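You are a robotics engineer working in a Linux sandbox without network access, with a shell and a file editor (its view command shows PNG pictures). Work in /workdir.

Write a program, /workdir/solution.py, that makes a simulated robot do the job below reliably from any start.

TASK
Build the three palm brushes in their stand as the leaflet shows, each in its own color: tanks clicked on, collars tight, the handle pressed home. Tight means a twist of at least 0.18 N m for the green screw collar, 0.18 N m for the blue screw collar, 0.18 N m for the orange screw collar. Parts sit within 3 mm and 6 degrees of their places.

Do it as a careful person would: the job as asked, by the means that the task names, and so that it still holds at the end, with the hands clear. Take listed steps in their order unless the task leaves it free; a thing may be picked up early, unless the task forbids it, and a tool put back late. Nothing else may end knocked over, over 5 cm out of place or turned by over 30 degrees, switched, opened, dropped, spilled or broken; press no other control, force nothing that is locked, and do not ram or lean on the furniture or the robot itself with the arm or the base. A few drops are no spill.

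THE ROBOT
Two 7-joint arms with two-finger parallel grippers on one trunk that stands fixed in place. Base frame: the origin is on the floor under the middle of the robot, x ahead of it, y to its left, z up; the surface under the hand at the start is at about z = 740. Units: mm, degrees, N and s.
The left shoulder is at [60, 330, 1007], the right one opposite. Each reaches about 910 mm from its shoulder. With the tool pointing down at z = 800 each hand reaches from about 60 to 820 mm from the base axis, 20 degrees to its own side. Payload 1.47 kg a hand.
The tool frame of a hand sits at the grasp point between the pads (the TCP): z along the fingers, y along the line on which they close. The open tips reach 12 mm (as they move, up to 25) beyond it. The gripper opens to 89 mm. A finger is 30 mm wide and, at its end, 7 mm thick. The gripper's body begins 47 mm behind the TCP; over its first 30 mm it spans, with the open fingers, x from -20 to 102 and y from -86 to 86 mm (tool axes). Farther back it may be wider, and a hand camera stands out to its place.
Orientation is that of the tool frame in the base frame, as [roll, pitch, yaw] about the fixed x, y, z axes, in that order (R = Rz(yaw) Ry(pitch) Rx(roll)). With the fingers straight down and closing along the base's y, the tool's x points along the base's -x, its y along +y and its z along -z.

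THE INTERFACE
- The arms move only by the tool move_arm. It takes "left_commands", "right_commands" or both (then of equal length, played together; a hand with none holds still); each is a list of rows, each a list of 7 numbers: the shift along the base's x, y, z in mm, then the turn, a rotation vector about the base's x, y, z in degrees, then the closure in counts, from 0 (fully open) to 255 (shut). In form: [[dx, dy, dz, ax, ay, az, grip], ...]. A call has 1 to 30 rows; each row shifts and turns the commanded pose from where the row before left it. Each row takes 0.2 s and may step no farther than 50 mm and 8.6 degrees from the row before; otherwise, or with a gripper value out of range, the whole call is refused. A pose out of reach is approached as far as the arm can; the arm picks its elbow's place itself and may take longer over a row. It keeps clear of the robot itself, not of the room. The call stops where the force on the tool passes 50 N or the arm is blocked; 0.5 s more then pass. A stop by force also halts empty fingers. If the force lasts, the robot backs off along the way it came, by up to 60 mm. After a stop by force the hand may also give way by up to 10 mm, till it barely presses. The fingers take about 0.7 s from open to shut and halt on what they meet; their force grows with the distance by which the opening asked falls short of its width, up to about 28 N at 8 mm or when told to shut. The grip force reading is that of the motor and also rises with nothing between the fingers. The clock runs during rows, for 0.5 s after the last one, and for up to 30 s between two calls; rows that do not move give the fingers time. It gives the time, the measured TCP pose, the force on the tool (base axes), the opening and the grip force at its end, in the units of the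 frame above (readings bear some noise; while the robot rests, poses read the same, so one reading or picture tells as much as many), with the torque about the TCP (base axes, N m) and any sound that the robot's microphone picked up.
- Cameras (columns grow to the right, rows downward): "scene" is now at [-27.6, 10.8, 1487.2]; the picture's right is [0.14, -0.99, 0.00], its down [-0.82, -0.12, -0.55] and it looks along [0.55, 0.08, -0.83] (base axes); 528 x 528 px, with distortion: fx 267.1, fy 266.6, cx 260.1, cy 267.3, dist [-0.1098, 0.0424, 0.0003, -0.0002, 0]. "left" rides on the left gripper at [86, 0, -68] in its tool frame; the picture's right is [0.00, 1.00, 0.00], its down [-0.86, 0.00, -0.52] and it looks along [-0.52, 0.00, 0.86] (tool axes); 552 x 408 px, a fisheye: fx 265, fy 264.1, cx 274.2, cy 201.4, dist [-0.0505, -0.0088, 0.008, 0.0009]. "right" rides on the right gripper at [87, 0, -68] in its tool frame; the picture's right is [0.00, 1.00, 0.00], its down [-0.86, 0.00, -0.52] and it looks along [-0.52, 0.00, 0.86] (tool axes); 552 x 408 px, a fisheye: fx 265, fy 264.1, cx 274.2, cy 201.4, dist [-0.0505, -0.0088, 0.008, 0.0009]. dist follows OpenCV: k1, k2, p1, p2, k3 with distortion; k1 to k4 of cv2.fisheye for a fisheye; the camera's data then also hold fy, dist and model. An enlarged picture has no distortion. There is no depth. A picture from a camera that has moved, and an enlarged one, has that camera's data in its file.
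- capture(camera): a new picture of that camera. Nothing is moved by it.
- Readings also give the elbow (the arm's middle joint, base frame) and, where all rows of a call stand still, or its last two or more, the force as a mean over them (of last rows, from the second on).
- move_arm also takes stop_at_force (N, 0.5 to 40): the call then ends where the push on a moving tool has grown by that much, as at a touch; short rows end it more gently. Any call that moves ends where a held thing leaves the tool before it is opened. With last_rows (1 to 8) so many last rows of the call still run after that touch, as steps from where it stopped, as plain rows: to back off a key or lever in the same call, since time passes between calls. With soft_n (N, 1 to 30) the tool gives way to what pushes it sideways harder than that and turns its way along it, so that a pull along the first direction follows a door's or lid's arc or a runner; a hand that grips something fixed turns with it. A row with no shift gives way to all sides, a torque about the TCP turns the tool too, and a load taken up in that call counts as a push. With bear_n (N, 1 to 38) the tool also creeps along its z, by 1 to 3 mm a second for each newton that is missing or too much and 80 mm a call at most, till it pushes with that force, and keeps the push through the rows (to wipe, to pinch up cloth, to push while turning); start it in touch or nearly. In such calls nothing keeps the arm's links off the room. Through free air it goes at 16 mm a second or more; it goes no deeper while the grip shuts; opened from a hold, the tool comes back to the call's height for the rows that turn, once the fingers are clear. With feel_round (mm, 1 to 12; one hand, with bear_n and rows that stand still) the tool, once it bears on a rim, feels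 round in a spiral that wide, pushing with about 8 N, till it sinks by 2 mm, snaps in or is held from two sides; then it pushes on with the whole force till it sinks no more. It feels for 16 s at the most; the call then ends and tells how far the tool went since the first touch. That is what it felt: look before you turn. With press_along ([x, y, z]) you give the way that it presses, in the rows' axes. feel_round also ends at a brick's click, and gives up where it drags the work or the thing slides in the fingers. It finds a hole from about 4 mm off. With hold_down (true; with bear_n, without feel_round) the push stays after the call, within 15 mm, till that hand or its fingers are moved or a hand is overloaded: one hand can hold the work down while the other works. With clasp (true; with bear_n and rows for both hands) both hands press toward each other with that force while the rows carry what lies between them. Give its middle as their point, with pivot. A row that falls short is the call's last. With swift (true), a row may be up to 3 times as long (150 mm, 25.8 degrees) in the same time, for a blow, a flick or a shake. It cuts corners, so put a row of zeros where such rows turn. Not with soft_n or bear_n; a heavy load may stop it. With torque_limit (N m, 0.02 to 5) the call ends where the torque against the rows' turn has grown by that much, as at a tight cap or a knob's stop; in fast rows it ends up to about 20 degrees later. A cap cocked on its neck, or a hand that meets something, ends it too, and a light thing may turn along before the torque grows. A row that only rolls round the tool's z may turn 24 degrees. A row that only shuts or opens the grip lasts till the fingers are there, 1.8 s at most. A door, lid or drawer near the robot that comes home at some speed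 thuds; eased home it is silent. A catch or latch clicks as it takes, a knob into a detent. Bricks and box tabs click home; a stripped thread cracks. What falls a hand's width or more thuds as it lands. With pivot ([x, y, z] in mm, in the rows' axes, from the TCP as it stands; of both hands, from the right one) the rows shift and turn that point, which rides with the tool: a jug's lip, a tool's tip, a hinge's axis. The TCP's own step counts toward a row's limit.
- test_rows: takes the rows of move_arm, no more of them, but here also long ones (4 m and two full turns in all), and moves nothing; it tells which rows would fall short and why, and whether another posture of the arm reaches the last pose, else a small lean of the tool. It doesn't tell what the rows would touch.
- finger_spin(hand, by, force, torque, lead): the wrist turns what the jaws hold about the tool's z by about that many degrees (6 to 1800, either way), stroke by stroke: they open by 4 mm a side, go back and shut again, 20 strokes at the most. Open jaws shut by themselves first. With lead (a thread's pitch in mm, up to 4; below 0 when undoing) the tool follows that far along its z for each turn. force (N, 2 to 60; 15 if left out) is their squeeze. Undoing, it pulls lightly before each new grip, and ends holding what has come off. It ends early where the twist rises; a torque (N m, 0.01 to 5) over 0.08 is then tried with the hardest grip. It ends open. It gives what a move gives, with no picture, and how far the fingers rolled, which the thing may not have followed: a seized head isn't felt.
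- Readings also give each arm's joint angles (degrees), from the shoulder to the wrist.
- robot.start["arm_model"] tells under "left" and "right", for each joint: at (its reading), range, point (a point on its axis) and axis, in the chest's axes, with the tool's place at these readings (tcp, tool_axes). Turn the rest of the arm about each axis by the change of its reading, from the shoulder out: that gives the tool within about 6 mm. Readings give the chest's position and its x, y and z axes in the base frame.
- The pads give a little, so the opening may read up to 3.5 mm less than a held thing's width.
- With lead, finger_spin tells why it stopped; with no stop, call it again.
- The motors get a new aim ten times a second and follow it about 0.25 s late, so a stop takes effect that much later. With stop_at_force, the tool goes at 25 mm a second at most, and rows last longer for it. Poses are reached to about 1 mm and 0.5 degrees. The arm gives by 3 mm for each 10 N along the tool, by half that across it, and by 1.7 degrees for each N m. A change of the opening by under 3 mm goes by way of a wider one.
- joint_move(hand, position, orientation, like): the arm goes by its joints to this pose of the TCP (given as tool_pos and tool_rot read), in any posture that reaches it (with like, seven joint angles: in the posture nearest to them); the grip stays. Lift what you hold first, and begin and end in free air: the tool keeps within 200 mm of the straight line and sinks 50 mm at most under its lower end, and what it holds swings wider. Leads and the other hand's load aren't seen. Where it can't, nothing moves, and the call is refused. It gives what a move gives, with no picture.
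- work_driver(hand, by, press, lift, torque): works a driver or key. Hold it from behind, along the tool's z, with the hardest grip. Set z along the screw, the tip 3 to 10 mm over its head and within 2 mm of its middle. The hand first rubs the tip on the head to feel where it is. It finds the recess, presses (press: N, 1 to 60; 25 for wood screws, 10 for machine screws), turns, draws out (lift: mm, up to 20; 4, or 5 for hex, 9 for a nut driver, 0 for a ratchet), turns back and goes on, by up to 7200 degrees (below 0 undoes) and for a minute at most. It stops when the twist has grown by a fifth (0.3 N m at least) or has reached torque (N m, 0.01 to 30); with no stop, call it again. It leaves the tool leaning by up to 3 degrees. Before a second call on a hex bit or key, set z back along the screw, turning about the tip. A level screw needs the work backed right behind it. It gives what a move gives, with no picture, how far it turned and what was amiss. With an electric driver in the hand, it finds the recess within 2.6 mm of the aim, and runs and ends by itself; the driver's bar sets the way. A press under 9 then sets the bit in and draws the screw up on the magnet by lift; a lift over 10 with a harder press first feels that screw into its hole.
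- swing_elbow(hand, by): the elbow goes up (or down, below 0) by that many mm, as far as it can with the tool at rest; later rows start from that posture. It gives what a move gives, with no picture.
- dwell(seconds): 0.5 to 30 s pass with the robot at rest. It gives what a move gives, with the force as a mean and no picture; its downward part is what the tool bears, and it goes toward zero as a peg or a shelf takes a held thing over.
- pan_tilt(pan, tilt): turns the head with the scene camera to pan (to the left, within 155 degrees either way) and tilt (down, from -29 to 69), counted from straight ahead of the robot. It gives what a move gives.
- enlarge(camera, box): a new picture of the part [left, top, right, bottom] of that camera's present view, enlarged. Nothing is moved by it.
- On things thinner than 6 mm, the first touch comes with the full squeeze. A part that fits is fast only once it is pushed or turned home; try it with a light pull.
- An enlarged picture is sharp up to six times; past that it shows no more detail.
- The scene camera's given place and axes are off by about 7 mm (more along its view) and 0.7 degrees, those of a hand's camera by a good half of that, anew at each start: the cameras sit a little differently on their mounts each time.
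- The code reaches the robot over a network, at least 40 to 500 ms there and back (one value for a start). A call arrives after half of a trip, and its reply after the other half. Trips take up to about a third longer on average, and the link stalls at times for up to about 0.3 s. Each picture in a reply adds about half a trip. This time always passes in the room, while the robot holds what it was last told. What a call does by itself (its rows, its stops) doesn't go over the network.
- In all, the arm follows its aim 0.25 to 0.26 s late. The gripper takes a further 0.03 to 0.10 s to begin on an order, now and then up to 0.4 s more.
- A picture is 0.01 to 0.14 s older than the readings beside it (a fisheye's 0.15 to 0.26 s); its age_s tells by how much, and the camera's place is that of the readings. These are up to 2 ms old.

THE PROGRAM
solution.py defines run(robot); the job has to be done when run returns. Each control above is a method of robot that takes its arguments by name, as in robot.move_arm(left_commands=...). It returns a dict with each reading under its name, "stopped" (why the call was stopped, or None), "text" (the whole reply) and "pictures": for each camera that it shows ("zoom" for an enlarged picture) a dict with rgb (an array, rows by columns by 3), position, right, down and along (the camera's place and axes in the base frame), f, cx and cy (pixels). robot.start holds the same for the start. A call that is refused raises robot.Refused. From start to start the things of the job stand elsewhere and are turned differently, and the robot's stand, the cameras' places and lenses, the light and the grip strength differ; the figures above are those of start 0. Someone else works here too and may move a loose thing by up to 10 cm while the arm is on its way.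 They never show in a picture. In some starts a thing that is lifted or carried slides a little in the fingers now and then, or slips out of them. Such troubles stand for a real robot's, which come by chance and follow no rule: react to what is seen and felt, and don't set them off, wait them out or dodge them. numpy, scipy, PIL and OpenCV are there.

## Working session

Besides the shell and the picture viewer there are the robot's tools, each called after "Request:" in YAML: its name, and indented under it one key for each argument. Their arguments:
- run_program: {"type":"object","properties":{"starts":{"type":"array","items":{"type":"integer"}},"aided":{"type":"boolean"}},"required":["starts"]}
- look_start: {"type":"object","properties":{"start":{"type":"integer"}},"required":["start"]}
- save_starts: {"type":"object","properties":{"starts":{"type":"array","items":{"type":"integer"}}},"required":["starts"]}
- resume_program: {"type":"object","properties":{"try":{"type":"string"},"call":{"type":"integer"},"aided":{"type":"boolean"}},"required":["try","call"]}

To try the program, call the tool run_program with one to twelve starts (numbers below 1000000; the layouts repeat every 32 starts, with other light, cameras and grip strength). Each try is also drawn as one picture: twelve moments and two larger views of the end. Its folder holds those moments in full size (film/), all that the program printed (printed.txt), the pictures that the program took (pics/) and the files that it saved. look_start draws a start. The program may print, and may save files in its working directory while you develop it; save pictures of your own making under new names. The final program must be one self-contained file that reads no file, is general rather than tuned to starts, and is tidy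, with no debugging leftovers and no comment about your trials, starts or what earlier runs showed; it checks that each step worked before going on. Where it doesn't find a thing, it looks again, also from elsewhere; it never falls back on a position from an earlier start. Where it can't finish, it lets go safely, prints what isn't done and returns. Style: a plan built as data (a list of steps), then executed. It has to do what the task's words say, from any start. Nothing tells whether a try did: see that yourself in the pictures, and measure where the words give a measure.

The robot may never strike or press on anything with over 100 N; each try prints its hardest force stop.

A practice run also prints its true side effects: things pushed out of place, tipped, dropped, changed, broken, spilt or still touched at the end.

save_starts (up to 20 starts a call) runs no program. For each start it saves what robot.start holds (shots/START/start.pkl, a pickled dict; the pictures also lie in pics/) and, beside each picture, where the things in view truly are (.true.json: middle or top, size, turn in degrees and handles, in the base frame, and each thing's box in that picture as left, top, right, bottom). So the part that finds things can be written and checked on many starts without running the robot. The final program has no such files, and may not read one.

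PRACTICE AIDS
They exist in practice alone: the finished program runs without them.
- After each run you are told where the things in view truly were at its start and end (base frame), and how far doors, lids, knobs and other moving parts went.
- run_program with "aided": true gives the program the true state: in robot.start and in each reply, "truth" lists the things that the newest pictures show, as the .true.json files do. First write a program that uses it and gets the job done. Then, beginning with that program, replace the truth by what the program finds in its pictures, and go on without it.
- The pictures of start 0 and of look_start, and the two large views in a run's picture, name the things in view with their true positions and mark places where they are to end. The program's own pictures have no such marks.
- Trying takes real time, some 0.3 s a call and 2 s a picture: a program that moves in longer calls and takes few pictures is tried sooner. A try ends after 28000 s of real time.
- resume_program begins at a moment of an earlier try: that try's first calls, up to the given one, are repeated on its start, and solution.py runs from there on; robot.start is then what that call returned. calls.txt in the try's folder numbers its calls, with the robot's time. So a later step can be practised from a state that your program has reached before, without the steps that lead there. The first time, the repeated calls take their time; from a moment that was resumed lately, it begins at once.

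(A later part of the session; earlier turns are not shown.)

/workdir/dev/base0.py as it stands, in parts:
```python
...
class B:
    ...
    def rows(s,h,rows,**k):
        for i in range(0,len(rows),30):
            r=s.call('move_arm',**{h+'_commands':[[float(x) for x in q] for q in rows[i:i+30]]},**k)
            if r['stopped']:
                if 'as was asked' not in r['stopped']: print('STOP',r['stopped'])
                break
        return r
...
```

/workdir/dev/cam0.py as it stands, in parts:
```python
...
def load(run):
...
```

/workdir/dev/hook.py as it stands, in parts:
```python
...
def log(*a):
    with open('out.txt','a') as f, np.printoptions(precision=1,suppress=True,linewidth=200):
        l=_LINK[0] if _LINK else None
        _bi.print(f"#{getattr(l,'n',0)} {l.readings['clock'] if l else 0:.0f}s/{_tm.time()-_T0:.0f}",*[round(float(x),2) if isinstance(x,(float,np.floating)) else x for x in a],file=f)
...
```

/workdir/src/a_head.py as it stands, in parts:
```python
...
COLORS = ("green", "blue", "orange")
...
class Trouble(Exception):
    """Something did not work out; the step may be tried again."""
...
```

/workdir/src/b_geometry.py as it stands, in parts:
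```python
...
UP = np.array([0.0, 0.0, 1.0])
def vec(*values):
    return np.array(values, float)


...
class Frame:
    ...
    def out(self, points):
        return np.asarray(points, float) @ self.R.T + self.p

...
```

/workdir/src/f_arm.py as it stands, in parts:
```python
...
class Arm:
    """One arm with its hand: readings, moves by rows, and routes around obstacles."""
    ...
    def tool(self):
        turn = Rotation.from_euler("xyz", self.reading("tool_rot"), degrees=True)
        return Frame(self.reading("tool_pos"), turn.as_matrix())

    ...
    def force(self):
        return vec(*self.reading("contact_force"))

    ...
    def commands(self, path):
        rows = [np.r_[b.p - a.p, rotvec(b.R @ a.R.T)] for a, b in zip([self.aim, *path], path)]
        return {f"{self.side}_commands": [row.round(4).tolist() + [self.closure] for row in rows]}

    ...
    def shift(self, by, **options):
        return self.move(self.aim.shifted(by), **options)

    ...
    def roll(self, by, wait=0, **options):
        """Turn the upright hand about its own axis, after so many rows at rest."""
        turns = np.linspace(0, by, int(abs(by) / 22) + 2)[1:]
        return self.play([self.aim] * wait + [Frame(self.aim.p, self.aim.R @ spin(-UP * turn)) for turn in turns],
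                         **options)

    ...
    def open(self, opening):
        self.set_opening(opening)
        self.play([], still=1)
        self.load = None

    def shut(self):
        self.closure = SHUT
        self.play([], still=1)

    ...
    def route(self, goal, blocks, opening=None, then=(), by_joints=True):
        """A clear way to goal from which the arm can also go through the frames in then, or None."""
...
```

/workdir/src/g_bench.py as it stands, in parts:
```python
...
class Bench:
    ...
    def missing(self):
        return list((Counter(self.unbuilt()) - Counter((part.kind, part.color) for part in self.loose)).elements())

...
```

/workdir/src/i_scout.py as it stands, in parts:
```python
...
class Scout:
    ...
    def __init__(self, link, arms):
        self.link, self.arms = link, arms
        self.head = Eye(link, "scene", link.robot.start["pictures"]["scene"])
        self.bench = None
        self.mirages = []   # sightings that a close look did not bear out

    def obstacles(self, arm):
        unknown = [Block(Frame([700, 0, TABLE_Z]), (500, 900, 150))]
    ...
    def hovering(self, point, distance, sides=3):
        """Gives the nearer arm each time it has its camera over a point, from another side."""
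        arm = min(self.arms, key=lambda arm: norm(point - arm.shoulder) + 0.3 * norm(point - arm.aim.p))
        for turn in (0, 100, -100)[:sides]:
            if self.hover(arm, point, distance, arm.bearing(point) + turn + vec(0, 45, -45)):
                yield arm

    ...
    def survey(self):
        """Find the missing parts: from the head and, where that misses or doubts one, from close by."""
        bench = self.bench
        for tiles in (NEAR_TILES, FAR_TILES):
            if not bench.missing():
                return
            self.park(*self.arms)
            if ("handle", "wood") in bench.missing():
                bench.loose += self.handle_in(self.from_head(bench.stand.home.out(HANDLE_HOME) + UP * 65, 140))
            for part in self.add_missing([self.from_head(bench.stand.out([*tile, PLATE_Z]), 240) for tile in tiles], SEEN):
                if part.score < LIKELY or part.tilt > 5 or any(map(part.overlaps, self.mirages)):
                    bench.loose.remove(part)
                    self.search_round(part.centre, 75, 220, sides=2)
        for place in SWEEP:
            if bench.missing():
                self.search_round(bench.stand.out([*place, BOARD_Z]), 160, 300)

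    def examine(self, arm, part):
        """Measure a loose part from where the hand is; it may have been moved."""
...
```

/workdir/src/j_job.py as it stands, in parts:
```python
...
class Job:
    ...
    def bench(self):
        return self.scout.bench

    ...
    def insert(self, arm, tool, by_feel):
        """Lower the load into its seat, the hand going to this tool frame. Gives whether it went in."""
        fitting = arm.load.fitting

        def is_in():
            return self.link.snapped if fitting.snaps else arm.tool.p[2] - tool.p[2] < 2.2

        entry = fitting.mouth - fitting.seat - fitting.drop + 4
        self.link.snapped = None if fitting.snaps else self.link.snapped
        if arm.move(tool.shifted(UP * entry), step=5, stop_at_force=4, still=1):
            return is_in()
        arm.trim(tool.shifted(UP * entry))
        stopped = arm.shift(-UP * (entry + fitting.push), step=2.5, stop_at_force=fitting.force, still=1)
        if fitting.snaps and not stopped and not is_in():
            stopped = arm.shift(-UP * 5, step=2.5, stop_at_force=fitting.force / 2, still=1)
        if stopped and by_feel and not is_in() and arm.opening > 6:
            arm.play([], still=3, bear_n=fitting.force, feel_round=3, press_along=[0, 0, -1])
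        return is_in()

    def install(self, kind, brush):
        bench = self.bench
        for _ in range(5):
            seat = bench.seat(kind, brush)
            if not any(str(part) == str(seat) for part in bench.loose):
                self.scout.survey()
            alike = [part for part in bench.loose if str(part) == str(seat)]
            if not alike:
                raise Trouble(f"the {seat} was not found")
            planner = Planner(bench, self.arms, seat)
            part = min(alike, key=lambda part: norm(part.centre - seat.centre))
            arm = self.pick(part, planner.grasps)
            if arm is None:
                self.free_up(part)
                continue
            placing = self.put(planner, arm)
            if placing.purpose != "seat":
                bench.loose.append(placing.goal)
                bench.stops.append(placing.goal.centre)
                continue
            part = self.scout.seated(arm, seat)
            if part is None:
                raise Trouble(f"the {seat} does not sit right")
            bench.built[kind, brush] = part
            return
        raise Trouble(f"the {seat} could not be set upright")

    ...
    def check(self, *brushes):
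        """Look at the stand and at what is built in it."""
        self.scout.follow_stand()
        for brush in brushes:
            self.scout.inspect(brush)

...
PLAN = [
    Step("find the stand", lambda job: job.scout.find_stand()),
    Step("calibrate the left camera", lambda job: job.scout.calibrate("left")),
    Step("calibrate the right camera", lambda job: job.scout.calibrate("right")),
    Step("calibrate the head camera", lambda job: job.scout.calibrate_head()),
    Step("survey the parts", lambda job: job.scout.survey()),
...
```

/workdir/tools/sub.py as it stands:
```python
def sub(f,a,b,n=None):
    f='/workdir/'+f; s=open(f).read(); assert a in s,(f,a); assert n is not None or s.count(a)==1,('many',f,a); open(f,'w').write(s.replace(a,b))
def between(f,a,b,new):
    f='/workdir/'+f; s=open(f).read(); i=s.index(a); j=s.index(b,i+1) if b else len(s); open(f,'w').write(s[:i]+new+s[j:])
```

```bash
cd /workdir && python3 - <<'EOF'
exec(open('tools/sub.py').read())
sub('src/j_job.py','''        if fitting.snaps and not stopped and not is_in():
            stopped = arm.shift(-UP * 5, step=2.5, stop_at_force=fitting.force / 2, still=1)
        if stopped and by_feel and not is_in() and arm.opening > 6:
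''','''        if not stopped and not is_in():
            onward = vec(*np.clip(0.25 * arm.force[:2], -1, 1), -5 if fitting.snaps else -2.5)
            arm.shift(onward, step=2.5, stop_at_force=fitting.force / 2, still=1)
        if by_feel and not is_in() and arm.opening > 6:
''')
sub('src/j_job.py','''            if not alike:
                raise''','''            if not alike:
                self.check(*COLORS)
                raise''')
sub('src/i_scout.py','''        for turn in (0, 100, -100)[:sides]:
''','''        for turn in np.roll([0, 100, -100], self.vain_searches)[:sides]:
''')
sub('src/i_scout.py','''bear out
''','''bear out
        self.vain_searches = 0
''')
sub('src/i_scout.py','''BOARD_Z]), 160, 300)
''','''BOARD_Z]), 160, 300)
        self.vain_searches += bool(bench.missing())
''')
open('dev/chaos.py','w').write('''

# ---- dev chaos: practice drops
_RNG=[]; _N=[0]
_tr=Arm.travel
def _chaos(self,route,still=3):
    if not _RNG: _RNG.append(np.random.default_rng(int(abs(self.link.robot.start['right_tool_pos'][0])*10)+CHAOS_SEED))
    rng=_RNG[0]
    if self.load is not None and route.posture is None and self.load.kind in CHAOS_KINDS and _N[0]<CHAOS_MAX and rng.random()<CHAOS_P:
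        _N[0]+=1; k=rng.integers(1,len(route.last)+1); w=self.opening
        pre=self.commands(route.last[:k+2][:30]); rows=pre[self.side+'_commands']
        for row in rows[k-1:]: row[6]=int(252-2.83*(w+8))
        self.link('move_arm',swift=True,**pre); self.aim=self.tool; self.shut()
        log(' CHAOS dropped',self.load,'row',k,'of',len(route.last),self.tool.p,self.opening)
        raise Trouble('chaos')
    return _tr(self,route,still)
Arm.travel=_chaos
CHAOS_SEED,CHAOS_P,CHAOS_MAX,CHAOS_KINDS=0,.6,9,('head','valve')
PLAN[:]=PLAN[:11]
''')
EOF
tools/build.sh dev/hook.py dev/trace.py dev/chaos.py
(python3 dev/mock.py -hard 20 21 22 23 24 25 26 27 28 29 30 31 > tmp/mk1.txt 2>&1 &) ; (python3 dev/mock.py 12 13 14 15 16 17 18 19 40 41 42 43 44 45 > tmp/mk2.txt 2>&1 &)
```

```text
(no output)
```

Request:
run_program:
  starts: [1,2,4,6,9]
  aided: true

```text
start 1: the program ran to its end; ended at 1118 s after 864 calls; force stops 0; side effects: none; picture: runs/023_start1/film.png
truly, at the start (base frame, mm): green brush head middle [294.0, 151.0, 764.0], turned 137.0 degrees; soap valve middle [296.0, 354.0, 751.0], turned 79.0 degrees; soap plunger middle [306.0, 261.0, 760.0], turned -53.0 degrees; green push button middle [411.0, 125.0, 761.0], turned -123.0 degrees; blue brush head middle [568.0, 377.0, 770.0], turned 88.0 degrees; soap valve middle [605.0, -43.0, 763.0], turned 25.0 degrees; soap plunger middle [429.0, 230.0, 772.0], turned 164.0 degrees; blue push button middle [633.0, 44.0, 757.0], turned -116.0 degrees; orange brush head middle [333.0, 474.0, 770.0], turned -65.0 degrees; soap valve middle [636.0, 209.0, 751.0], turned 140.0 degrees; soap plunger middle [538.0, -188.0, 772.0], turned 7.0 degrees; orange push button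 middle [442.0, -186.0, 761.0], turned -89.0 degrees; green soap tank middle [659.0, 350.0, 764.0], turned -90.0 degrees; green screw collar middle [632.0, -193.0, 758.0], turned 50.0 degrees; blue soap tank middle [550.0, 294.0, 776.0], turned -40.0 degrees; blue screw collar middle [335.0, -242.0, 760.0], turned 8.0 degrees
truly, at the end (base frame, mm): green brush head middle [509.0, 182.0, 780.0], turned 108.0 degrees; soap valve middle [510.0, 182.0, 793.0], turned 64.0 degrees; soap plunger middle [306.0, 261.0, 760.0], turned -53.0 degrees; green push button middle [412.0, 126.0, 761.0], turned -125.0 degrees; blue brush head middle [509.0, 94.0, 780.0], turned 105.0 degrees; soap valve middle [526.0, 138.0, 769.0], turned 34.0 degrees; soap plunger middle [429.0, 230.0, 772.0], turned 164.0 degrees; blue push button middle [633.0, 44.0, 757.0], turned -116.0 degrees; orange brush head middle [507.0, 10.0, 780.0], turned 147.0 degrees; soap valve middle [509.0, 94.0, 793.0], turned -154.0 degrees; soap plunger middle [538.0, -188.0, 772.0], turned 7.0 degrees; orange push button middle [442.0, -186.0, 761.0], turned -89.0 degrees; green soap tank middle [659.0, 350.0, 764.0], turned -90.0 degrees; green screw collar middle [632.0, -193.0, 758.0], turned 50.0 degrees; blue soap tank middle [550.0, 294.0, 776.0], turned -40.0 degrees; blue screw collar middle [335.0, -242.0, 760.0], turned 8.0 degrees
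carry the blue head: chaos
put in the head of the blue brush: the blue head slipped out
carry the orange head: chaos
put in the head of the orange brush: the orange head slipped out
put in the head of the orange brush: the views of the orange head do not agree
carry the orange head: chaos
put in the head of the orange brush: the orange head slipped out
carry the orange head: chaos
put in the head of the orange brush: the orange head slipped out
carry the orange head: chaos
put in the head of the orange brush: the orange head slipped out
carry the red valve: chaos
put in the valve of the green brush: the red valve slipped out
carry the red valve: chaos
put in the valve of the green brush: the red valve slipped out
put in the valve of the blue brush: joint_move was refused: it found no way there; nothing moved
recover: chaos
put in the valve of the blue brush: there is no way to grasp the red valve
put in the valve of the blue brush: there is no way to grasp the red valve
carry the red valve: chaos
put in the valve of the blue brush: the red valve slipped out
put in the valve of the blue brush: there is no way to grasp the red valve
put in the valve of the orange brush: there is no way to grasp the red valve
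put in the valve of the orange brush: there is no way to grasp the red valve
put in the valve of the orange brush: there is no way to grasp the red valve
put in the valve of the orange brush: there is no way to grasp the red valve
put in the valve of the orange brush: there is no way to grasp the red valve
put in the valve of the orange brush: there is no way to grasp the red valve
Not done: put in the valve of the orange brush

start 2: the program ran to its end; ended at 930 s after 695 calls; force stops 0; side effects: none; picture: runs/023_start2/film.png
truly, at the start (base frame, mm): green brush head middle [687.0, 363.0, 766.0], turned -76.0 degrees; soap valve middle [390.0, 142.0, 763.0], turned -15.0 degrees; soap plunger middle [461.0, 296.0, 772.0], turned 173.0 degrees; green push button middle [481.0, -297.0, 761.0], turned 12.0 degrees; blue brush head middle [449.0, 369.0, 770.0], turned -139.0 degrees; soap valve middle [536.0, -155.0, 763.0], turned -95.0 degrees; soap plunger middle [421.0, -352.0, 772.0], turned -177.0 degrees; blue push button middle [386.0, -51.0, 761.0], turned -11.0 degrees; orange brush head middle [470.0, 221.0, 770.0], turned 49.0 degrees; soap valve middle [385.0, 72.0, 763.0], turned -166.0 degrees; soap plunger middle [562.0, -187.0, 772.0], turned -94.0 degrees; orange push button middle [611.0, -244.0, 761.0], turned 14.0 degrees; green soap tank middle [576.0, 304.0, 776.0], turned -144.0 degrees; green screw collar middle [680.0, 14.0, 759.0], turned 81.0 degrees; blue soap tank middle [569.0, 378.0, 776.0], turned 109.0 degrees; blue screw collar middle [684.0, -185.0, 757.0], turned 161.0 degrees
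truly, at the end (base frame, mm): green brush head middle [581.0, 482.0, 758.0], turned 163.0 degrees; soap valve middle [557.0, -91.0, 793.0], turned 7.0 degrees; soap plunger middle [461.0, 296.0, 772.0], turned 172.0 degrees; green push button middle [481.0, -297.0, 761.0], turned 12.0 degrees; blue brush head middle [558.0, -6.0, 780.0], turned -169.0 degrees; soap valve middle [558.0, -6.0, 793.0], turned -78.0 degrees; soap plunger middle [421.0, -352.0, 772.0], turned -177.0 degrees; blue push button middle [386.0, -51.0, 761.0], turned -11.0 degrees; orange brush head middle [557.0, -91.0, 780.0], turned 36.0 degrees; soap valve middle [478.0, -16.0, 763.0], turned 168.0 degrees; soap plunger middle [562.0, -187.0, 772.0], turned -94.0 degrees; orange push button middle [611.0, -244.0, 761.0], turned 14.0 degrees; green soap tank middle [576.0, 304.0, 776.0], turned -144.0 degrees; green screw collar middle [680.0, 14.0, 759.0], turned 81.0 degrees; blue soap tank middle [569.0, 378.0, 776.0], turned 109.0 degrees; blue screw collar middle [684.0, -185.0, 757.0], turned 161.0 degrees
carry the green head: chaos
put in the head of the green brush: the green head slipped out
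carry the green head: chaos
put in the head of the green brush: the green head slipped out
put in the head of the green brush: the green head is not where it was
put in the head of the green brush: the green head is not where it was
carry the green head: chaos
put in the head of the green brush: the green head slipped out
carry the green head: chaos
put in the head of the green brush: the green head slipped out
carry the blue head: chaos
put in the head of the blue brush: the blue head slipped out
carry the orange head: chaos
put in the head of the orange brush: the orange head slipped out
carry the red valve: chaos
put in the valve of the orange brush: the red valve slipped out
carry the red valve: chaos
put in the valve of the orange brush: the red valve slipped out
carry the red valve: chaos
put in the valve of the orange brush: the red valve slipped out
put in the valve of the orange brush: the fingers missed the red valve
Not done: put in the head of the green brush; put in the valve of the green brush

start 4: the program ran to its end; ended at 1578 s after 1091 calls; force stops 0; side effects: none; picture: runs/023_start4/film.png
truly, at the start (base frame, mm): green brush head middle [416.0, 291.0, 770.0], turned 38.0 degrees; soap valve middle [445.0, -115.0, 763.0], turned 53.0 degrees; soap plunger middle [472.0, -51.0, 772.0], turned -24.0 degrees; green push button middle [683.0, -20.0, 757.0], turned -114.0 degrees; blue brush head middle [666.0, 158.0, 770.0], turned 84.0 degrees; soap valve middle [340.0, 445.0, 751.0], turned 54.0 degrees; soap plunger middle [443.0, -4.0, 772.0], turned -136.0 degrees; blue push button middle [481.0, -185.0, 761.0], turned 122.0 degrees; orange brush head middle [708.0, 354.0, 758.0], turned -107.0 degrees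; soap valve middle [603.0, 277.0, 763.0], turned -19.0 degrees; soap plunger middle [355.0, 215.0, 760.0], turned -2.0 degrees; orange push button middle [671.0, -204.0, 761.0], turned 17.0 degrees; green soap tank middle [483.0, 455.0, 776.0], turned 96.0 degrees; green screw collar middle [589.0, -80.0, 760.0], turned -90.0 degrees; blue soap tank middle [415.0, 206.0, 776.0], turned -88.0 degrees; blue screw collar middle [382.0, 47.0, 760.0], turned -70.0 degrees
truly, at the end (base frame, mm): green brush head middle [558.0, 182.0, 780.0], turned 15.0 degrees; soap valve middle [539.0, 126.0, 769.0], turned 127.0 degrees; soap plunger middle [472.0, -51.0, 772.0], turned -24.0 degrees; green push button middle [683.0, -20.0, 757.0], turned -114.0 degrees; blue brush head middle [558.0, 96.0, 780.0], turned 70.0 degrees; soap valve middle [558.0, 183.0, 793.0], turned 20.0 degrees; soap plunger middle [443.0, -4.0, 772.0], turned -136.0 degrees; blue push button middle [481.0, -185.0, 761.0], turned 122.0 degrees; orange brush head middle [558.0, 9.0, 780.0], turned -154.0 degrees; soap valve middle [558.0, 9.0, 793.0], turned -136.0 degrees; soap plunger middle [355.0, 215.0, 760.0], turned -2.0 degrees; orange push button middle [671.0, -204.0, 761.0], turned 17.0 degrees; green soap tank middle [483.0, 455.0, 776.0], turned 96.0 degrees; green screw collar middle [589.0, -80.0, 760.0], turned -90.0 degrees; blue soap tank middle [415.0, 206.0, 776.0], turned -88.0 degrees; blue screw collar middle [382.0, 47.0, 760.0], turned -70.0 degrees
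carry the green head: chaos
put in the head of the green brush: the green head slipped out
carry the green head: chaos
put in the head of the green brush: the green head slipped out
put in the head of the green brush: the left hand met something
put in the head of the green brush: the green head is not where it was
carry the green head: chaos
put in the head of the green brush: the green head slipped out
carry the orange head: chaos
put in the head of the orange brush: the orange head slipped out
carry the orange head: chaos
put in the head of the orange brush: the orange head slipped out
carry the red valve: chaos
put in the valve of the green brush: the red valve slipped out
carry the red valve: chaos
put in the valve of the green brush: the red valve slipped out
carry the red valve: chaos
put in the valve of the blue brush: the red valve slipped out
carry the red valve: chaos
put in the valve of the blue brush: the red valve slipped out
put in the valve of the blue brush: there is no way to grasp the red valve
put in the valve of the blue brush: the views of the red valve do not agree
put in the valve of the blue brush: joint_move was refused: it found no way there; nothing moved
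put in the valve of the blue brush: the views of the red valve do not agree
put in the valve of the orange brush: the views of the red valve do not agree
put in the valve of the orange brush: the views of the red valve do not agree
put in the valve of the orange brush: the views of the red valve do not agree
put in the valve of the orange brush: the views of the red valve do not agree
put in the valve of the orange brush: the views of the red valve do not agree
Not done: put in the valve of the blue brush

start 6: the program ran to its end; ended at 892 s after 702 calls; force stops 0; side effects: none; picture: runs/023_start6/film.png
truly, at the start (base frame, mm): green brush head middle [570.0, 245.0, 770.0], turned -90.0 degrees; soap valve middle [470.0, 390.0, 763.0], turned 130.0 degrees; soap plunger middle [538.0, 89.0, 772.0], turned -141.0 degrees; green push button middle [671.0, -321.0, 761.0], turned 33.0 degrees; blue brush head middle [502.0, -33.0, 770.0], turned 135.0 degrees; soap valve middle [394.0, 275.0, 751.0], turned -103.0 degrees; soap plunger middle [617.0, -266.0, 772.0], turned 156.0 degrees; blue push button middle [534.0, -135.0, 761.0], turned -33.0 degrees; orange brush head middle [715.0, 299.0, 770.0], turned -73.0 degrees; soap valve middle [724.0, -40.0, 763.0], turned -29.0 degrees; soap plunger middle [416.0, -41.0, 772.0], turned 47.0 degrees; orange push button middle [426.0, -322.0, 761.0], turned -101.0 degrees; green soap tank middle [424.0, 168.0, 776.0], turned -70.0 degrees; green screw collar middle [723.0, 113.0, 760.0], turned -155.0 degrees; blue soap tank middle [394.0, 395.0, 770.0], turned 62.0 degrees; blue screw collar middle [757.0, -270.0, 748.0], turned 159.0 degrees
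truly, at the end (base frame, mm): green brush head middle [608.0, 132.0, 780.0], turned -112.0 degrees; soap valve middle [610.0, 91.0, 771.0], turned 140.0 degrees; soap plunger middle [538.0, 89.0, 772.0], turned -141.0 degrees; green push button middle [671.0, -321.0, 761.0], turned 33.0 degrees; blue brush head middle [609.0, 45.0, 780.0], turned 135.0 degrees; soap valve middle [664.0, 364.0, 759.0], turned 89.0 degrees; soap plunger middle [617.0, -266.0, 772.0], turned 156.0 degrees; blue push button middle [534.0, -135.0, 761.0], turned -33.0 degrees; orange brush head middle [609.0, -42.0, 780.0], turned -97.0 degrees; soap plunger middle [416.0, -41.0, 772.0], turned 47.0 degrees; orange push button middle [426.0, -322.0, 761.0], turned -101.0 degrees; green soap tank middle [424.0, 168.0, 776.0], turned -70.0 degrees; green screw collar middle [723.0, 113.0, 760.0], turned -155.0 degrees; blue soap tank middle [399.0, 394.0, 771.0], turned 63.0 degrees; blue screw collar middle [757.0, -270.0, 748.0], turned 159.0 degrees; orange soap tank middle [464.0, 295.0, 776.0], turned -113.0 degrees
carry the green head: chaos
put in the head of the green brush: the green head slipped out
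carry the orange head: chaos
put in the head of the orange brush: the orange head slipped out
carry the orange head: chaos
put in the head of the orange brush: the orange head slipped out
carry the red valve: chaos
put in the valve of the blue brush: the red valve slipped out
carry the red valve: chaos
put in the valve of the blue brush: the red valve slipped out
carry the red valve: chaos
put in the valve of the blue brush: the red valve slipped out
carry the red valve: chaos
put in the valve of the blue brush: the red valve slipped out
put in the valve of the blue brush: there is no place for the red valve
carry the red valve: chaos
put in the valve of the blue brush: the red valve slipped out
put in the valve of the orange brush: the left hand met something
put in the valve of the orange brush: the left hand met something
put in the valve of the orange brush: the left hand met something
put in the valve of the orange brush: the left hand met something
put in the valve of the orange brush: the left hand met something
put in the valve of the orange brush: the left hand met something
Not done: put in the valve of the blue brush; put in the valve of the orange brush

start 9: the program ran to its end; ended at 864 s after 570 calls; force stops 0; side effects: none; picture: runs/023_start9/film.png
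truly, at the start (base frame, mm): green brush head middle [686.0, 46.0, 767.0], turned 47.0 degrees; soap valve middle [336.0, -38.0, 751.0], turned 104.0 degrees; soap plunger middle [695.0, -200.0, 760.0], turned -100.0 degrees; green push button middle [416.0, -240.0, 761.0], turned 170.0 degrees; blue brush head middle [633.0, 246.0, 770.0], turned 11.0 degrees; soap valve middle [457.0, 9.0, 763.0], turned 178.0 degrees; soap plunger middle [339.0, 87.0, 760.0], turned 126.0 degrees; blue push button middle [346.0, -171.0, 749.0], turned 148.0 degrees; orange brush head middle [348.0, 294.0, 765.0], turned -90.0 degrees; soap valve middle [429.0, 173.0, 763.0], turned 43.0 degrees; soap plunger middle [484.0, -142.0, 772.0], turned 116.0 degrees; orange push button middle [696.0, -56.0, 749.0], turned -93.0 degrees; green soap tank middle [518.0, 316.0, 776.0], turned -59.0 degrees; green screw collar middle [624.0, -366.0, 760.0], turned 86.0 degrees; blue soap tank middle [434.0, 275.0, 776.0], turned 77.0 degrees; blue screw collar middle [382.0, -380.0, 760.0], turned -84.0 degrees
truly, at the end (base frame, mm): green brush head middle [557.0, 82.0, 780.0], turned -13.0 degrees; soap valve middle [559.0, -5.0, 793.0], turned 71.0 degrees; soap plunger middle [695.0, -200.0, 760.0], turned -100.0 degrees; green push button middle [416.0, -240.0, 761.0], turned 170.0 degrees; blue brush head middle [559.0, -5.0, 780.0], turned 4.0 degrees; soap valve middle [715.0, 226.0, 747.0], turned -142.0 degrees; soap plunger middle [339.0, 87.0, 760.0], turned 126.0 degrees; blue push button middle [346.0, -171.0, 749.0], turned 148.0 degrees; orange brush head middle [558.0, -91.0, 780.0], turned -134.0 degrees; soap valve middle [559.0, -92.0, 793.0], turned -117.0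 degrees; soap plunger middle [484.0, -142.0, 772.0], turned 116.0 degrees; orange push button middle [696.0, -56.0, 749.0], turned -93.0 degrees; green soap tank middle [518.0, 316.0, 776.0], turned -59.0 degrees; green screw collar middle [624.0, -366.0, 760.0], turned 86.0 degrees; blue soap tank middle [434.0, 275.0, 776.0], turned 77.0 degrees; blue screw collar middle [382.0, -380.0, 760.0], turned -84.0 degrees
put in the head of the green brush: the green head is not where it was
carry the green head: chaos
put in the head of the green brush: the green head slipped out
carry the green head: chaos
put in the head of the green brush: the green head slipped out
carry the blue head: chaos
put in the head of the blue brush: the blue head slipped out
carry the blue head: chaos
put in the head of the blue brush: the blue head slipped out
carry the red valve: chaos
put in the valve of the green brush: the red valve slipped out
carry the red valve: chaos
put in the valve of the green brush: the red valve slipped out
carry the red valve: chaos
put in the valve of the green brush: the red valve slipped out
carry the red valve: chaos
put in the valve of the green brush: the red valve slipped out
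put in the valve of the green brush: there is no place for the red valve
carry the red valve: chaos
put in the valve of the green brush: the red valve slipped out
Not done: put in the valve of the green brush
```

```bash
cd /workdir; cat tmp/mk1.txt tmp/mk2.txt | grep -v "^All three" | cut -c1-160
cat > tools/lg.sh <<'EOF'
#!/bin/bash
grep -v -E "seated False|askew False| stand 0|STEP|survey | cal |would fall|PRINT carry|slipped out" /workdir/runs/$1/out.txt | sed -E 's/ [0-9]+s\/[0-9]+//' | awk -v a=${2:-0} -v b=${3:-99999} '{n=substr($1,2)+0; if(n>=a&&n<=b)print}' | cut -c1-${4:-130}
EOF
chmod +x tools/lg.sh; tools/lg.sh 023_start1 100 330; echo; tools/lg.sh 023_start2 80 330
```

```text
put in the plunger of the orange brush: there is no place for the white plunger
20 [608.   19.2   0. ] clock 948 picks 27 jm 14 cpu 47
21 [508.   40.9   0. ] clock 882 picks 25 jm 13 cpu 48
22 [608.  -20.1   0. ] clock 845 picks 23 jm 10 cpu 36
put in the valve of the green brush: the red valve could not be set upright
put in the valve of the green brush: the red valve could not be set upright
put in the valve of the green brush: the red valve could not be set upright
put in the valve of the green brush: the red valve could not be set upright
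put in the valve of the green brush: the red valve could not be set upright
put in the valve of the green brush: the red valve could not be set upright
put in the valve of the orange brush: the red valve could not be set upright
put in the valve of the orange brush: the red valve could not be set upright
put in the valve of the orange brush: the red valve could not be set upright
put in the valve of the orange brush: the red valve could not be set upright
put in the valve of the orange brush: the red valve could not be set upright
put in the valve of the orange brush: the red valve could not be set upright
Not done: put in the valve of the green brush; put in the valve of the orange brush; put in the tank of the green brush; put in the tank of the orange brush; cl
23 [458.   46.2   0. ] clock 1379 picks 70 jm 8 cpu 228
   joint move with load
put in the valve of the green brush: the red valve could not be set upright
put in the valve of the green brush: the red valve could not be set upright
put in the valve of the green brush: the red valve could not be set upright
put in the valve of the green brush: the red valve could not be set upright
put in the valve of the green brush: the red valve could not be set upright
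put in the valve of the green brush: the red valve could not be set upright
put in the valve of the orange brush: the red valve could not be set upright
put in the valve of the orange brush: the red valve could not be set upright
put in the valve of the orange brush: the red valve could not be set upright
put in the valve of the orange brush: the red valve could not be set upright
put in the valve of the orange brush: the red valve could not be set upright
put in the valve of the orange brush: the red valve could not be set upright
Not done: put in the valve of the green brush; put in the valve of the orange brush; put in the tank of the green brush; put in the tank of the orange brush; cl
24 [508.   10.8   0. ] clock 1390 picks 70 jm 9 cpu 207
put in the valve of the green brush: the red valve could not be set upright
put in the valve of the green brush: the red valve could not be set upright
put in the valve of the green brush: the red valve could not be set upright
put in the valve of the green brush: the red valve could not be set upright
put in the valve of the green brush: the red valve could not be set upright
put in the valve of the green brush: the red valve could not be set upright
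put in the valve of the blue brush: the red valve could not be set upright
put in the valve of the blue brush: the red valve could not be set upright
put in the valve of the blue brush: the red valve could not be set upright
put in the valve of the blue brush: the red valve could not be set upright
put in the valve of the blue brush: the red valve could not be set upright
put in the valve of the blue brush: the red valve could not be set upright
put in the valve of the orange brush: the red valve could not be set upright
put in the valve of the orange brush: the red valve could not be set upright
put in the valve of the orange brush: the red valve could not be set upright
put in the valve of the orange brush: the red valve could not be set upright
put in the valve of the orange brush: the red valve could not be set upright
put in the valve of the orange brush: the red valve could not be set upright
Not done: put in the valve of the green brush; put in the valve of the blue brush; put in the valve of the orange brush; put in the tank of the green brush; put
25 [558. -50.   0.] clock 1648 picks 94 jm 4 cpu 440
put in the valve of the orange brush: the red valve could not be set upright
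put in the valve of the orange brush: the red valve could not be set upright
put in the valve of the orange brush: the red valve could not be set upright
put in the valve of the orange brush: the red valve could not be set upright
put in the valve of the orange brush: the red valve could not be set upright
put in the valve of the orange brush: the red valve could not be set upright
   UNREACH left [  14.7    6.2    3.3  159.3 -176.3   50.6  178.6]
   UNREACH left [  14.7    7.3    3.2  158.4 -176.4   50.7  178.6]
   UNREACH left [  14.7    8.3    3.2  157.6 -176.5   50.9  178.5]
   UNREACH left [  14.7    9.2    3.2  156.7 -176.5   51.   178.5]
   UNREACH left [  14.6   10.2    3.1  155.8 -176.6   51.1  178.5]
   UNREACH left [  14.6   11.1    3.1  155.  -176.6   51.1  178.4]
   UNREACH left [  14.6   12.1    3.1  154.1 -176.7   51.2  178.4]
   UNREACH left [  14.6   13.     3.1  153.2 -176.7   51.2  178.4]
   UNREACH left [  14.5   13.9    3.   152.3 -176.8   51.3  178.4]
   UNREACH left [  14.5   14.8    3.   151.4 -176.8   51.3  178.3]
   UNREACH left [  14.5   15.7    3.   150.5 -176.9   51.3  178.3]
   UNREACH left [  14.5   16.6    2.9  149.6 -176.9   51.3  178.3]
   UNREACH left [  14.5   17.4    2.9  148.7 -176.9   51.2  178.2]
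   UNREACH left [  14.5   18.3    2.9  147.8 -177.    51.2  178.2]
   UNREACH left [  14.5   19.1    2.9  146.9 -177.    51.1  178.2]
   UNREACH left [  14.5   19.1    2.9  146.9 -177.    51.1  178.2]
   UNREACH left [  14.5   19.1    2.9  146.9 -177.    51.1  178.2]
   UNREACH left [  14.4   17.2    2.9  147.2 -176.9   49.5  178.2]
   UNREACH left [  14.4   15.3    3.   147.5 -176.9   47.8  178.1]
   UNREACH left [  14.3   13.4    3.   147.7 -176.8   46.1  178.1]
put in the tank of the blue brush: there is no place for the blue tank
   UNREACH left [  14.3   13.4    3.   147.7 -176.8   46.1  178.1]
   UNREACH left [  14.3   13.4    3.   147.7 -176.8   46.1  178.1]
   UNREACH left [  14.3   13.4    3.   147.7 -176.8   46.1  178.1]
recover: there is no place for the blue tank
   UNREACH left [  14.3   13.4    3.   147.7 -176.8   46.1  178.1]
   UNREACH left [  14.3   13.4    3.   147.7 -176.8   46.1  178.1]All three brushes are built and the handle is home.
12 [558.  92.   0.] clock 779 picks 20 jm 11 cpu 37
   joint move with load
13 [608.   78.3   0. ] clock 900 picks 25 jm 14 cpu 38
   joint move with load
14 [458.    4.1   0. ] clock 838 picks 22 jm 14 cpu 49
put in the tank of the orange brush: there is no place for the orange tank
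put in the tank of the orange brush: there is no place for the orange tank
put in the tank of the orange brush: there is no place for the orange tank
put in the handle: the wood handle could not be set upright
put in the handle: the wood handle could not be set upright
put in the handle: the wood handle could not be set upright
   HIT right wood handle -4.3
put in the handle: the fingers missed the wood handle
   HIT right wood handle -4.3
put in the handle: the fingers missed the wood handle
   HIT right wood handle -4.3
put in the handle: the fingers missed the wood handle
Not done: put in the handle; check the handle
15 [608.   72.4   0. ] clock 1238 picks 44 jm 10 cpu 118
16 [558.   14.6   0. ] clock 802 picks 22 jm 9 cpu 39
put in the tank of the green brush: there is no place for the green tank
17 [558.  -25.9   0. ] clock 777 picks 21 jm 9 cpu 32
put in the handle: the wood handle could not be set upright
put in the handle: the wood handle could not be set upright
put in the handle: the wood handle could not be set upright
   HIT right wood handle -4.3
put in the handle: the fingers missed the wood handle
   HIT right wood handle -4.3
put in the handle: the fingers missed the wood handle
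   HIT right wood handle -4.3
put in the handle: the fingers missed the wood handle
Not done: put in the handle; check the handle
18 [608.   57.6   0. ] clock 1148 picks 41 jm 10 cpu 60
19 [558.   88.9   0. ] clock 706 picks 19 jm 6 cpu 24
40 [558.  54.   0.] clock 914 picks 27 jm 12 cpu 44
   joint move with load
41 [558.   65.2   0. ] clock 820 picks 22 jm 10 cpu 33
42 [458.   15.8   0. ] clock 807 picks 22 jm 12 cpu 31
43 [558.  -43.4   0. ] clock 901 picks 26 jm 12 cpu 50
44 [558.  -11.3   0. ] clock 757 picks 20 jm 9 cpu 29
   joint move with load
45 [608.   29.3   0. ] clock 854 picks 24 jm 11 cpu 36
#102  examine left blue head 0.89 [567.0 378.1 770.1] t0.0 (err -1.0 1.1 0.1 t0) moved 0.78 0.04
#107  grip left lean 0 skew 0 cost 18 w 53.3 f 27.9
#110  CHAOS dropped blue head row 3 of 10 [535.2 235.8 859.6] 0.0
#137  found 1 missing []
#140  examine left blue head 0.88 [566.9 376.0 770.1] t0.1 (err -0.1 -0.0 0.1 t0) moved 0.44 0.06
#146  grip left lean 0 skew 0 cost 19 w 52.7 f 27.9
#149  held blue head 0.68 [510.2 95.6 820.0] t0.2 (err -0.8 0.6 0.0 t0) slid [ 0.1 -0.1 -0. ] [ 0.1 -0.1 -0. ]
#154  insert  True [ 0.3 -0.4  0. ] F [-1.1 -0.9  3.3] lean 0
#157  seated True blue head 0.86 [508.1 94.7 780.1] t0.2 (err -0.9 -0.3 0.1 t0) off [-0.1 -0.6  0.1] free 0.23 0.23
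#163  examine left orange head 0.85 [332.8 473.9 770.0] t0.0 (err -0.2 -0.1 0.0 t0) moved 0.51 0.03
#168  grip left lean 0 skew 0 cost 13 w 53.7 f 27.7
#171  CHAOS dropped orange head row 12 of 14 [508.3  10.1 838.7] 0.0
#198  found 1 missing []
#201  found 1 missing []
#204  examine left orange head 0.84 [391.7 96.9 778.9] t81.4 (err -0.3 0.9 -0.1 t82) moved 0.06 0.05
#207  examine left orange head 0.82 [390.6 96.9 778.9] t81.1 (err -1.4 0.9 -0.1 t82) moved 1.04 0.33
#210  examine left orange head 0.83 [392.0 96.8 778.9] t81.3 (err -0.0 0.8 -0.1 t82) moved 1.34 0.27
#213  examine left orange head 0.82 [391.2 97.1 778.9] t81.1 (err -0.8 1.1 -0.1 t82) moved 0.77 0.25
#216  examine left orange head 0.84 [391.7 96.6 778.9] t81.3 (err -0.3 0.6 -0.1 t82) moved 0.7 0.25
#216 PRINT put in the head of the orange brush: the views of the orange head do not agree
#224  examine left orange head 0.83 [391.7 96.9 778.9] t81.2 (err -0.3 0.9 -0.1 t82) moved 0.28 0.17
#230  grip left lean 21 skew 60 cost 78 w 54.2 f 27.4
#233  CHAOS dropped orange head row 1 of 20 [404.5  83.  954.3] 0.3
#260  found 1 missing []
#263  found 1 missing []
#266  examine left orange head 0.81 [377.7 107.9 777.8] t22.3 (err -0.3 -0.1 -0.2 t22) moved 0.64 0.7
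#272  grip left lean 22 skew 0 cost 33 w 53.3 f 27.4
#275  CHAOS dropped orange head row 4 of 9 [484.   27.7 863.8] 0.0
#302  found 1 missing []
#306  examine left orange head 0.92 [417.5 62.5 770.1] t0.1 (err -0.5 0.5 0.1 t0) moved 0.94 0.08
#311  grip left lean 0 skew 0 cost 25 w 54.2 f 27.6
#314  CHAOS dropped orange head row 7 of 7 [510.   10.5 837.8] 0.2
#327  seated True orange head 0.88 [507.0 10.1 780.0] t0.0 (err 0.0 0.1 0.0 t0) off [-1.   0.3  0. ] free 0.34 0.25
#330  examine left red valve 0.95 [635.6 209.0 751.0] t0.0 (err -0.4 0.0 0.0 t0) moved 0.76 0.01

#80  found 1 missing []
#83  found 1 missing []
#86  found 1 missing []
#89  examine left green head 0.92 [686.7 362.9 766.1] t23.7 (err -0.3 -0.1 0.1 t24) moved 0.54 0.72
#95  grip left lean 9 skew 15 cost 32 w 53.7 f 28.0
#98  CHAOS dropped green head row 5 of 11 [594.8 161.5 863.9] 0.2
#125  found 1 missing []
#128  examine left green head 0.89 [635.5 267.8 770.0] t0.0 (err -0.5 -0.2 0.0 t0) moved 1.22 0.03
#133  grip left lean 0 skew 0 cost 26 w 53.9 f 27.5
#136  CHAOS dropped green head row 5 of 9 [556.5  79.8 862.7] 0.0
#163  found 1 missing []
#166  found 1 missing []
#170  examine left green head 0.58 [608.0 141.5 777.5] t142.8 (err 1.0 4.5 1.5 t154) moved 4.88 13.49
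#173  examine left green head 0.72 [607.0 136.8 776.1] t154.7 (err -0.0 -0.2 0.1 t154) moved 5.0 13.88
#177  examine left None moved None None
#177 PRINT put in the head of the green brush: the green head is not where it was
#205  found 1 missing []
#211  found 1 missing []
#215  examine left None moved None None
#215 PRINT put in the head of the green brush: the green head is not where it was
#240  found 1 missing []
#246  found 1 missing []
#250  examine left green head 0.59 [605.7 137.9 777.2] t146.4 (err -1.3 0.9 1.2 t154) moved 1.5 10.92
#255  grip left lean 41 skew 120 cost 256 w 54.1 f 27.0
#257    ! ['heard: thud']
#258  CHAOS dropped green head row 13 of 14 [525.7 500.  806.6] 0.0
#285  found 1 missing []
#288  examine left green head 0.89 [577.1 502.2 758.0] t0.0 (err 0.1 -0.8 -0.0 t0) moved 1.52 0.01
#294  grip left lean 0 skew 0 cost 18 w 53.6 f 28.1
#297  CHAOS dropped green head row 1 of 14 [576.7 503.2 861.3] 0.0
#327  examine left blue head 0.92 [448.6 368.4 770.0] t0.0 (err -0.4 -0.6 -0.0 t0) moved 0.75 0.02
```

```bash
cd /workdir && pkill -f mock.py; tools/lg.sh 023_start1 395 680 110 | grep -v "found 1"; echo; tools/lg.sh 023_start4 140 280 110| grep -v "found 1";  tools/lg.sh 023_start4 540 680 110| grep -v "found 1"
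```

```text
#400  seated True green head 0.84 [507.8 182.0 780.1] t0.2 (err -0.2 -0.0 0.1 t0) off [-0.1  0.2  0.1] free 0.
#403  examine left red valve 0.94 [295.7 354.1 751.0] t0.0 (err -0.3 0.1 -0.0 t0) moved 0.09 0.01
#409  grip left lean 15 skew 15 cost 35 w 13.7 f 27.5
#412  held red valve 0.81 [507.4 184.0 829.9] t0.6 (err -1.6 0.0 -0.1 t1) slid [-1.1  0.1  1.7] [ 0.6  0.3 -0.
#419  insert  False [ 1.3 -0.   4.7] F [0.1 0.5 0.2] lean 15
#421  held red valve 0.80 [508.3 182.5 833.1] t0.2 (err -1.7 0.5 0.1 t0) slid [ 0.2 -0.4  0.1] [ 0.   0.1 -0. 
#424  held red valve 0.81 [507.6 182.5 834.3] t0.3 (err -1.4 0.5 -0.7 t0) slid [-0.2  0.3 -0.2] [-0.   0.1  0.
#430  insert feel True [-0.   0.2  0.8] F [0.2 0.  0.3] lean 16
#433  seated True red valve 0.94 [508.7 182.0 793.0] t0.5 (err -1.3 0.0 0.0 t0) off [0.9 0.  0. ] free 0.92 0.
#438  found 2 missing []
#447  examine left red valve 0.92 [584.2 196.5 761.7] t47.3 (err 0.2 0.5 0.7 t48) moved 0.44 1.16
#451  grip left lean 33 skew 15 cost 143 w 14.1 f 27.9
#452  set_aside [578.5 191.9 928. ]
#452 PRINT put in the valve of the blue brush: joint_move was refused: it found no way there; nothing moved
#455    ! ['heard: thud']
#456  CHAOS dropped red valve row 3 of 11 [578.1 430.4 928.5] 0.0
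#456  set_aside [578.1 430.4 928.5]
#456 PRINT recover: chaos
#481  seated True blue head 0.84 [508.3 94.8 780.1] t0.2 (err -0.7 -0.2 0.1 t0) off [ 0.2 -0.5  0.1] free 0.14
#481 PRINT put in the valve of the blue brush: there is no way to grasp the red valve
#504  seated True blue head 0.84 [508.1 95.0 780.0] t0.1 (err -0.9 0.0 0.0 t0) off [-0.2  0.2  0. ] free 0.04 
#509  found 2 missing []
#515 PRINT put in the valve of the blue brush: there is no way to grasp the red valve
#538  seated True blue head 0.84 [508.2 95.0 780.0] t0.1 (err -0.8 0.0 0.0 t0) off [ 0.1 -0.   0. ] free -0.01
#541  examine left red valve 0.90 [574.3 375.9 759.0] t90.0 (err -0.7 -0.1 -0.0 t90) moved 0.54 0.97
#547  grip left lean 0 skew 90 cost 219 w 13.6 f 27.7
#549    ! ['heard: thud']
#550  CHAOS dropped red valve row 8 of 10 [400.3 337.8 811.3] 0.0
#575  seated True blue head 0.83 [508.3 94.9 780.1] t0.2 (err -0.7 -0.1 0.1 t0) off [ 0.1 -0.2  0.1] free 0.16
#580  found 2 missing []
#586 PRINT put in the valve of the blue brush: there is no way to grasp the red valve
#609  seated True blue head 0.83 [508.3 95.1 780.1] t0.2 (err -0.7 0.1 0.1 t0) off [0.1 0.3 0.1] free 0.36 0.1
#620  examine left red valve 0.90 [397.1 332.6 758.9] t89.7 (err -0.9 0.6 -0.1 t90) moved 0.59 0.95
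#625  grip left lean 0 skew 90 cost 215 w 14.0 f 27.8
#628  held red valve 0.72 [441.7 -85.6 785.6] t90.5 (err -0.3 0.4 0.6 t90) slid [-0.3  0.2 -0.2] [0.  0.4 0. ]
#632  set_down True [-0.  -0.4  0.2] F [ 0.9 -0.3  0.6] lean 0
#637  examine left red valve 0.91 [443.1 -85.8 758.9] t90.1 (err 0.1 0.2 -0.1 t90) moved 1.14 0.1
#641  grip left lean 55 skew 35 cost 175 w 13.9 f 28.4
#644  held red valve 0.74 [402.9 335.8 790.7] t0.2 (err -1.1 -0.2 0.7 t0) slid [0.2 0.  0.2] [ 0.1  0.  -0.1]
#648  set_down True [0.5 0.3 0.2] F [-0.1  0.6  1.2] lean 35
#656  examine left red valve 0.95 [403.4 335.6 763.0] t0.0 (err -0.6 -0.4 -0.0 t0) moved 0.72 0.01
#661  grip left lean 0 skew 0 cost 19 w 14.1 f 28.3
#664  held red valve 0.64 [509.2 93.1 834.5] t0.4 (err -0.8 0.1 0.5 t0) slid [ 0.  -0.1  0.1] [ 0.2  0.  -0. ]
#671  insert  True [-0.2 -0.9  0.3] F [ 0.7 -0.7  0.5] lean 0
#674  seated True red valve 0.92 [508.4 94.3 793.1] t0.5 (err -0.6 0.3 0.1 t0) off [ 0.1 -0.8  0.1] free 1.63 

#150  examine left green head 0.77 [438.6 332.7 778.6] t81.9 (err -0.4 -0.3 -0.4 t82) moved 5.99 8.91
#155  examine right green head 0.79 [439.6 333.2 778.9] t82.1 (err 0.6 0.2 -0.1 t82) moved 1.18 0.3
#160  grip right lean 30 skew 55 cost 70 w 53.9 f 27.7
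#163  CHAOS dropped green head row 5 of 12 [501.  231.5 863.3] 0.1
#196  examine left green head 0.91 [512.4 268.8 770.0] t0.0 (err -0.6 -0.2 -0.0 t0) moved 0.4 0.01
#198  grip left lean 0 skew 0 cost 16 w 73.6 f 0.6
#198 PRINT put in the head of the green brush: the left hand met something
#208  examine left None moved None None
#208 PRINT put in the head of the green brush: the green head is not where it was
#236  examine left green head 0.89 [541.8 333.6 769.9] t0.0 (err -0.2 -0.4 -0.1 t0) moved 0.8 0.02
#241  grip left lean 0 skew 0 cost 16 w 53.9 f 27.9
#244  CHAOS dropped green head row 3 of 8 [553.6 220.9 860.8] 0.0
#274  examine left green head 0.91 [542.6 316.8 770.0] t0.0 (err -0.4 -0.2 -0.0 t0) moved 1.0 0.02
#544  examine left red valve 0.97 [602.8 277.1 763.0] t0.0 (err -0.2 0.1 -0.0 t0) moved 0.73 0.02
#549  grip left lean 0 skew 0 cost 23 w 13.9 f 28.0
#552  CHAOS dropped red valve row 6 of 6 [556.   95.7 864.6] 0.0
#577  seated True blue head 0.84 [557.3 95.9 779.9] t0.2 (err -0.7 -0.1 -0.1 t0) off [-0.2  0.  -0.1] free -0.
#580  examine left red valve 0.95 [494.2 313.6 763.0] t0.0 (err -0.8 -0.4 -0.0 t0) moved 1.93 0.03
#585  grip left lean 0 skew 0 cost 20 w 14.0 f 27.8
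#588  CHAOS dropped red valve row 6 of 7 [556.9  95.5 860.8] 0.1
#613  seated True blue head 0.85 [557.7 95.8 780.0] t0.2 (err -0.3 -0.2 -0.0 t0) off [ 0.4 -0.  -0. ] free -0.
#618  found 2 missing []
#627  examine left red valve 0.69 [594.4 140.9 769.0] t89.5 (err -0.6 -0.1 -0.0 t90) moved 0.5 6.23
#633  grip left lean 0 skew 90 cost 37 w 22.2 f 28.2
#640  set_aside [504.5 312.7 843. ]
#640 PRINT put in the valve of the blue brush: there is no way to grasp the red valve
#663  seated True blue head 0.85 [557.5 95.6 780.1] t0.2 (err -0.5 -0.4 0.1 t0) off [-0.2 -0.2  0.1] free -0.0
#666  examine left red valve 0.91 [493.3 315.4 758.8] t89.5 (err 0.3 0.4 -0.2 t90) moved 0.14 0.24
#670  grip left lean 1 skew 90 cost 219 w 13.8 f 28.6
#673  held red valve 0.68 [493.6 315.7 786.0] t89.8 (err 0.6 0.7 -0.0 t91) slid [-0.1  0.4 -0.1] [0.  0.2 0. ]
#677  set_down True [-0.3 -0.7 -0.1] F [0.4 0.  0.3] lean 0
```

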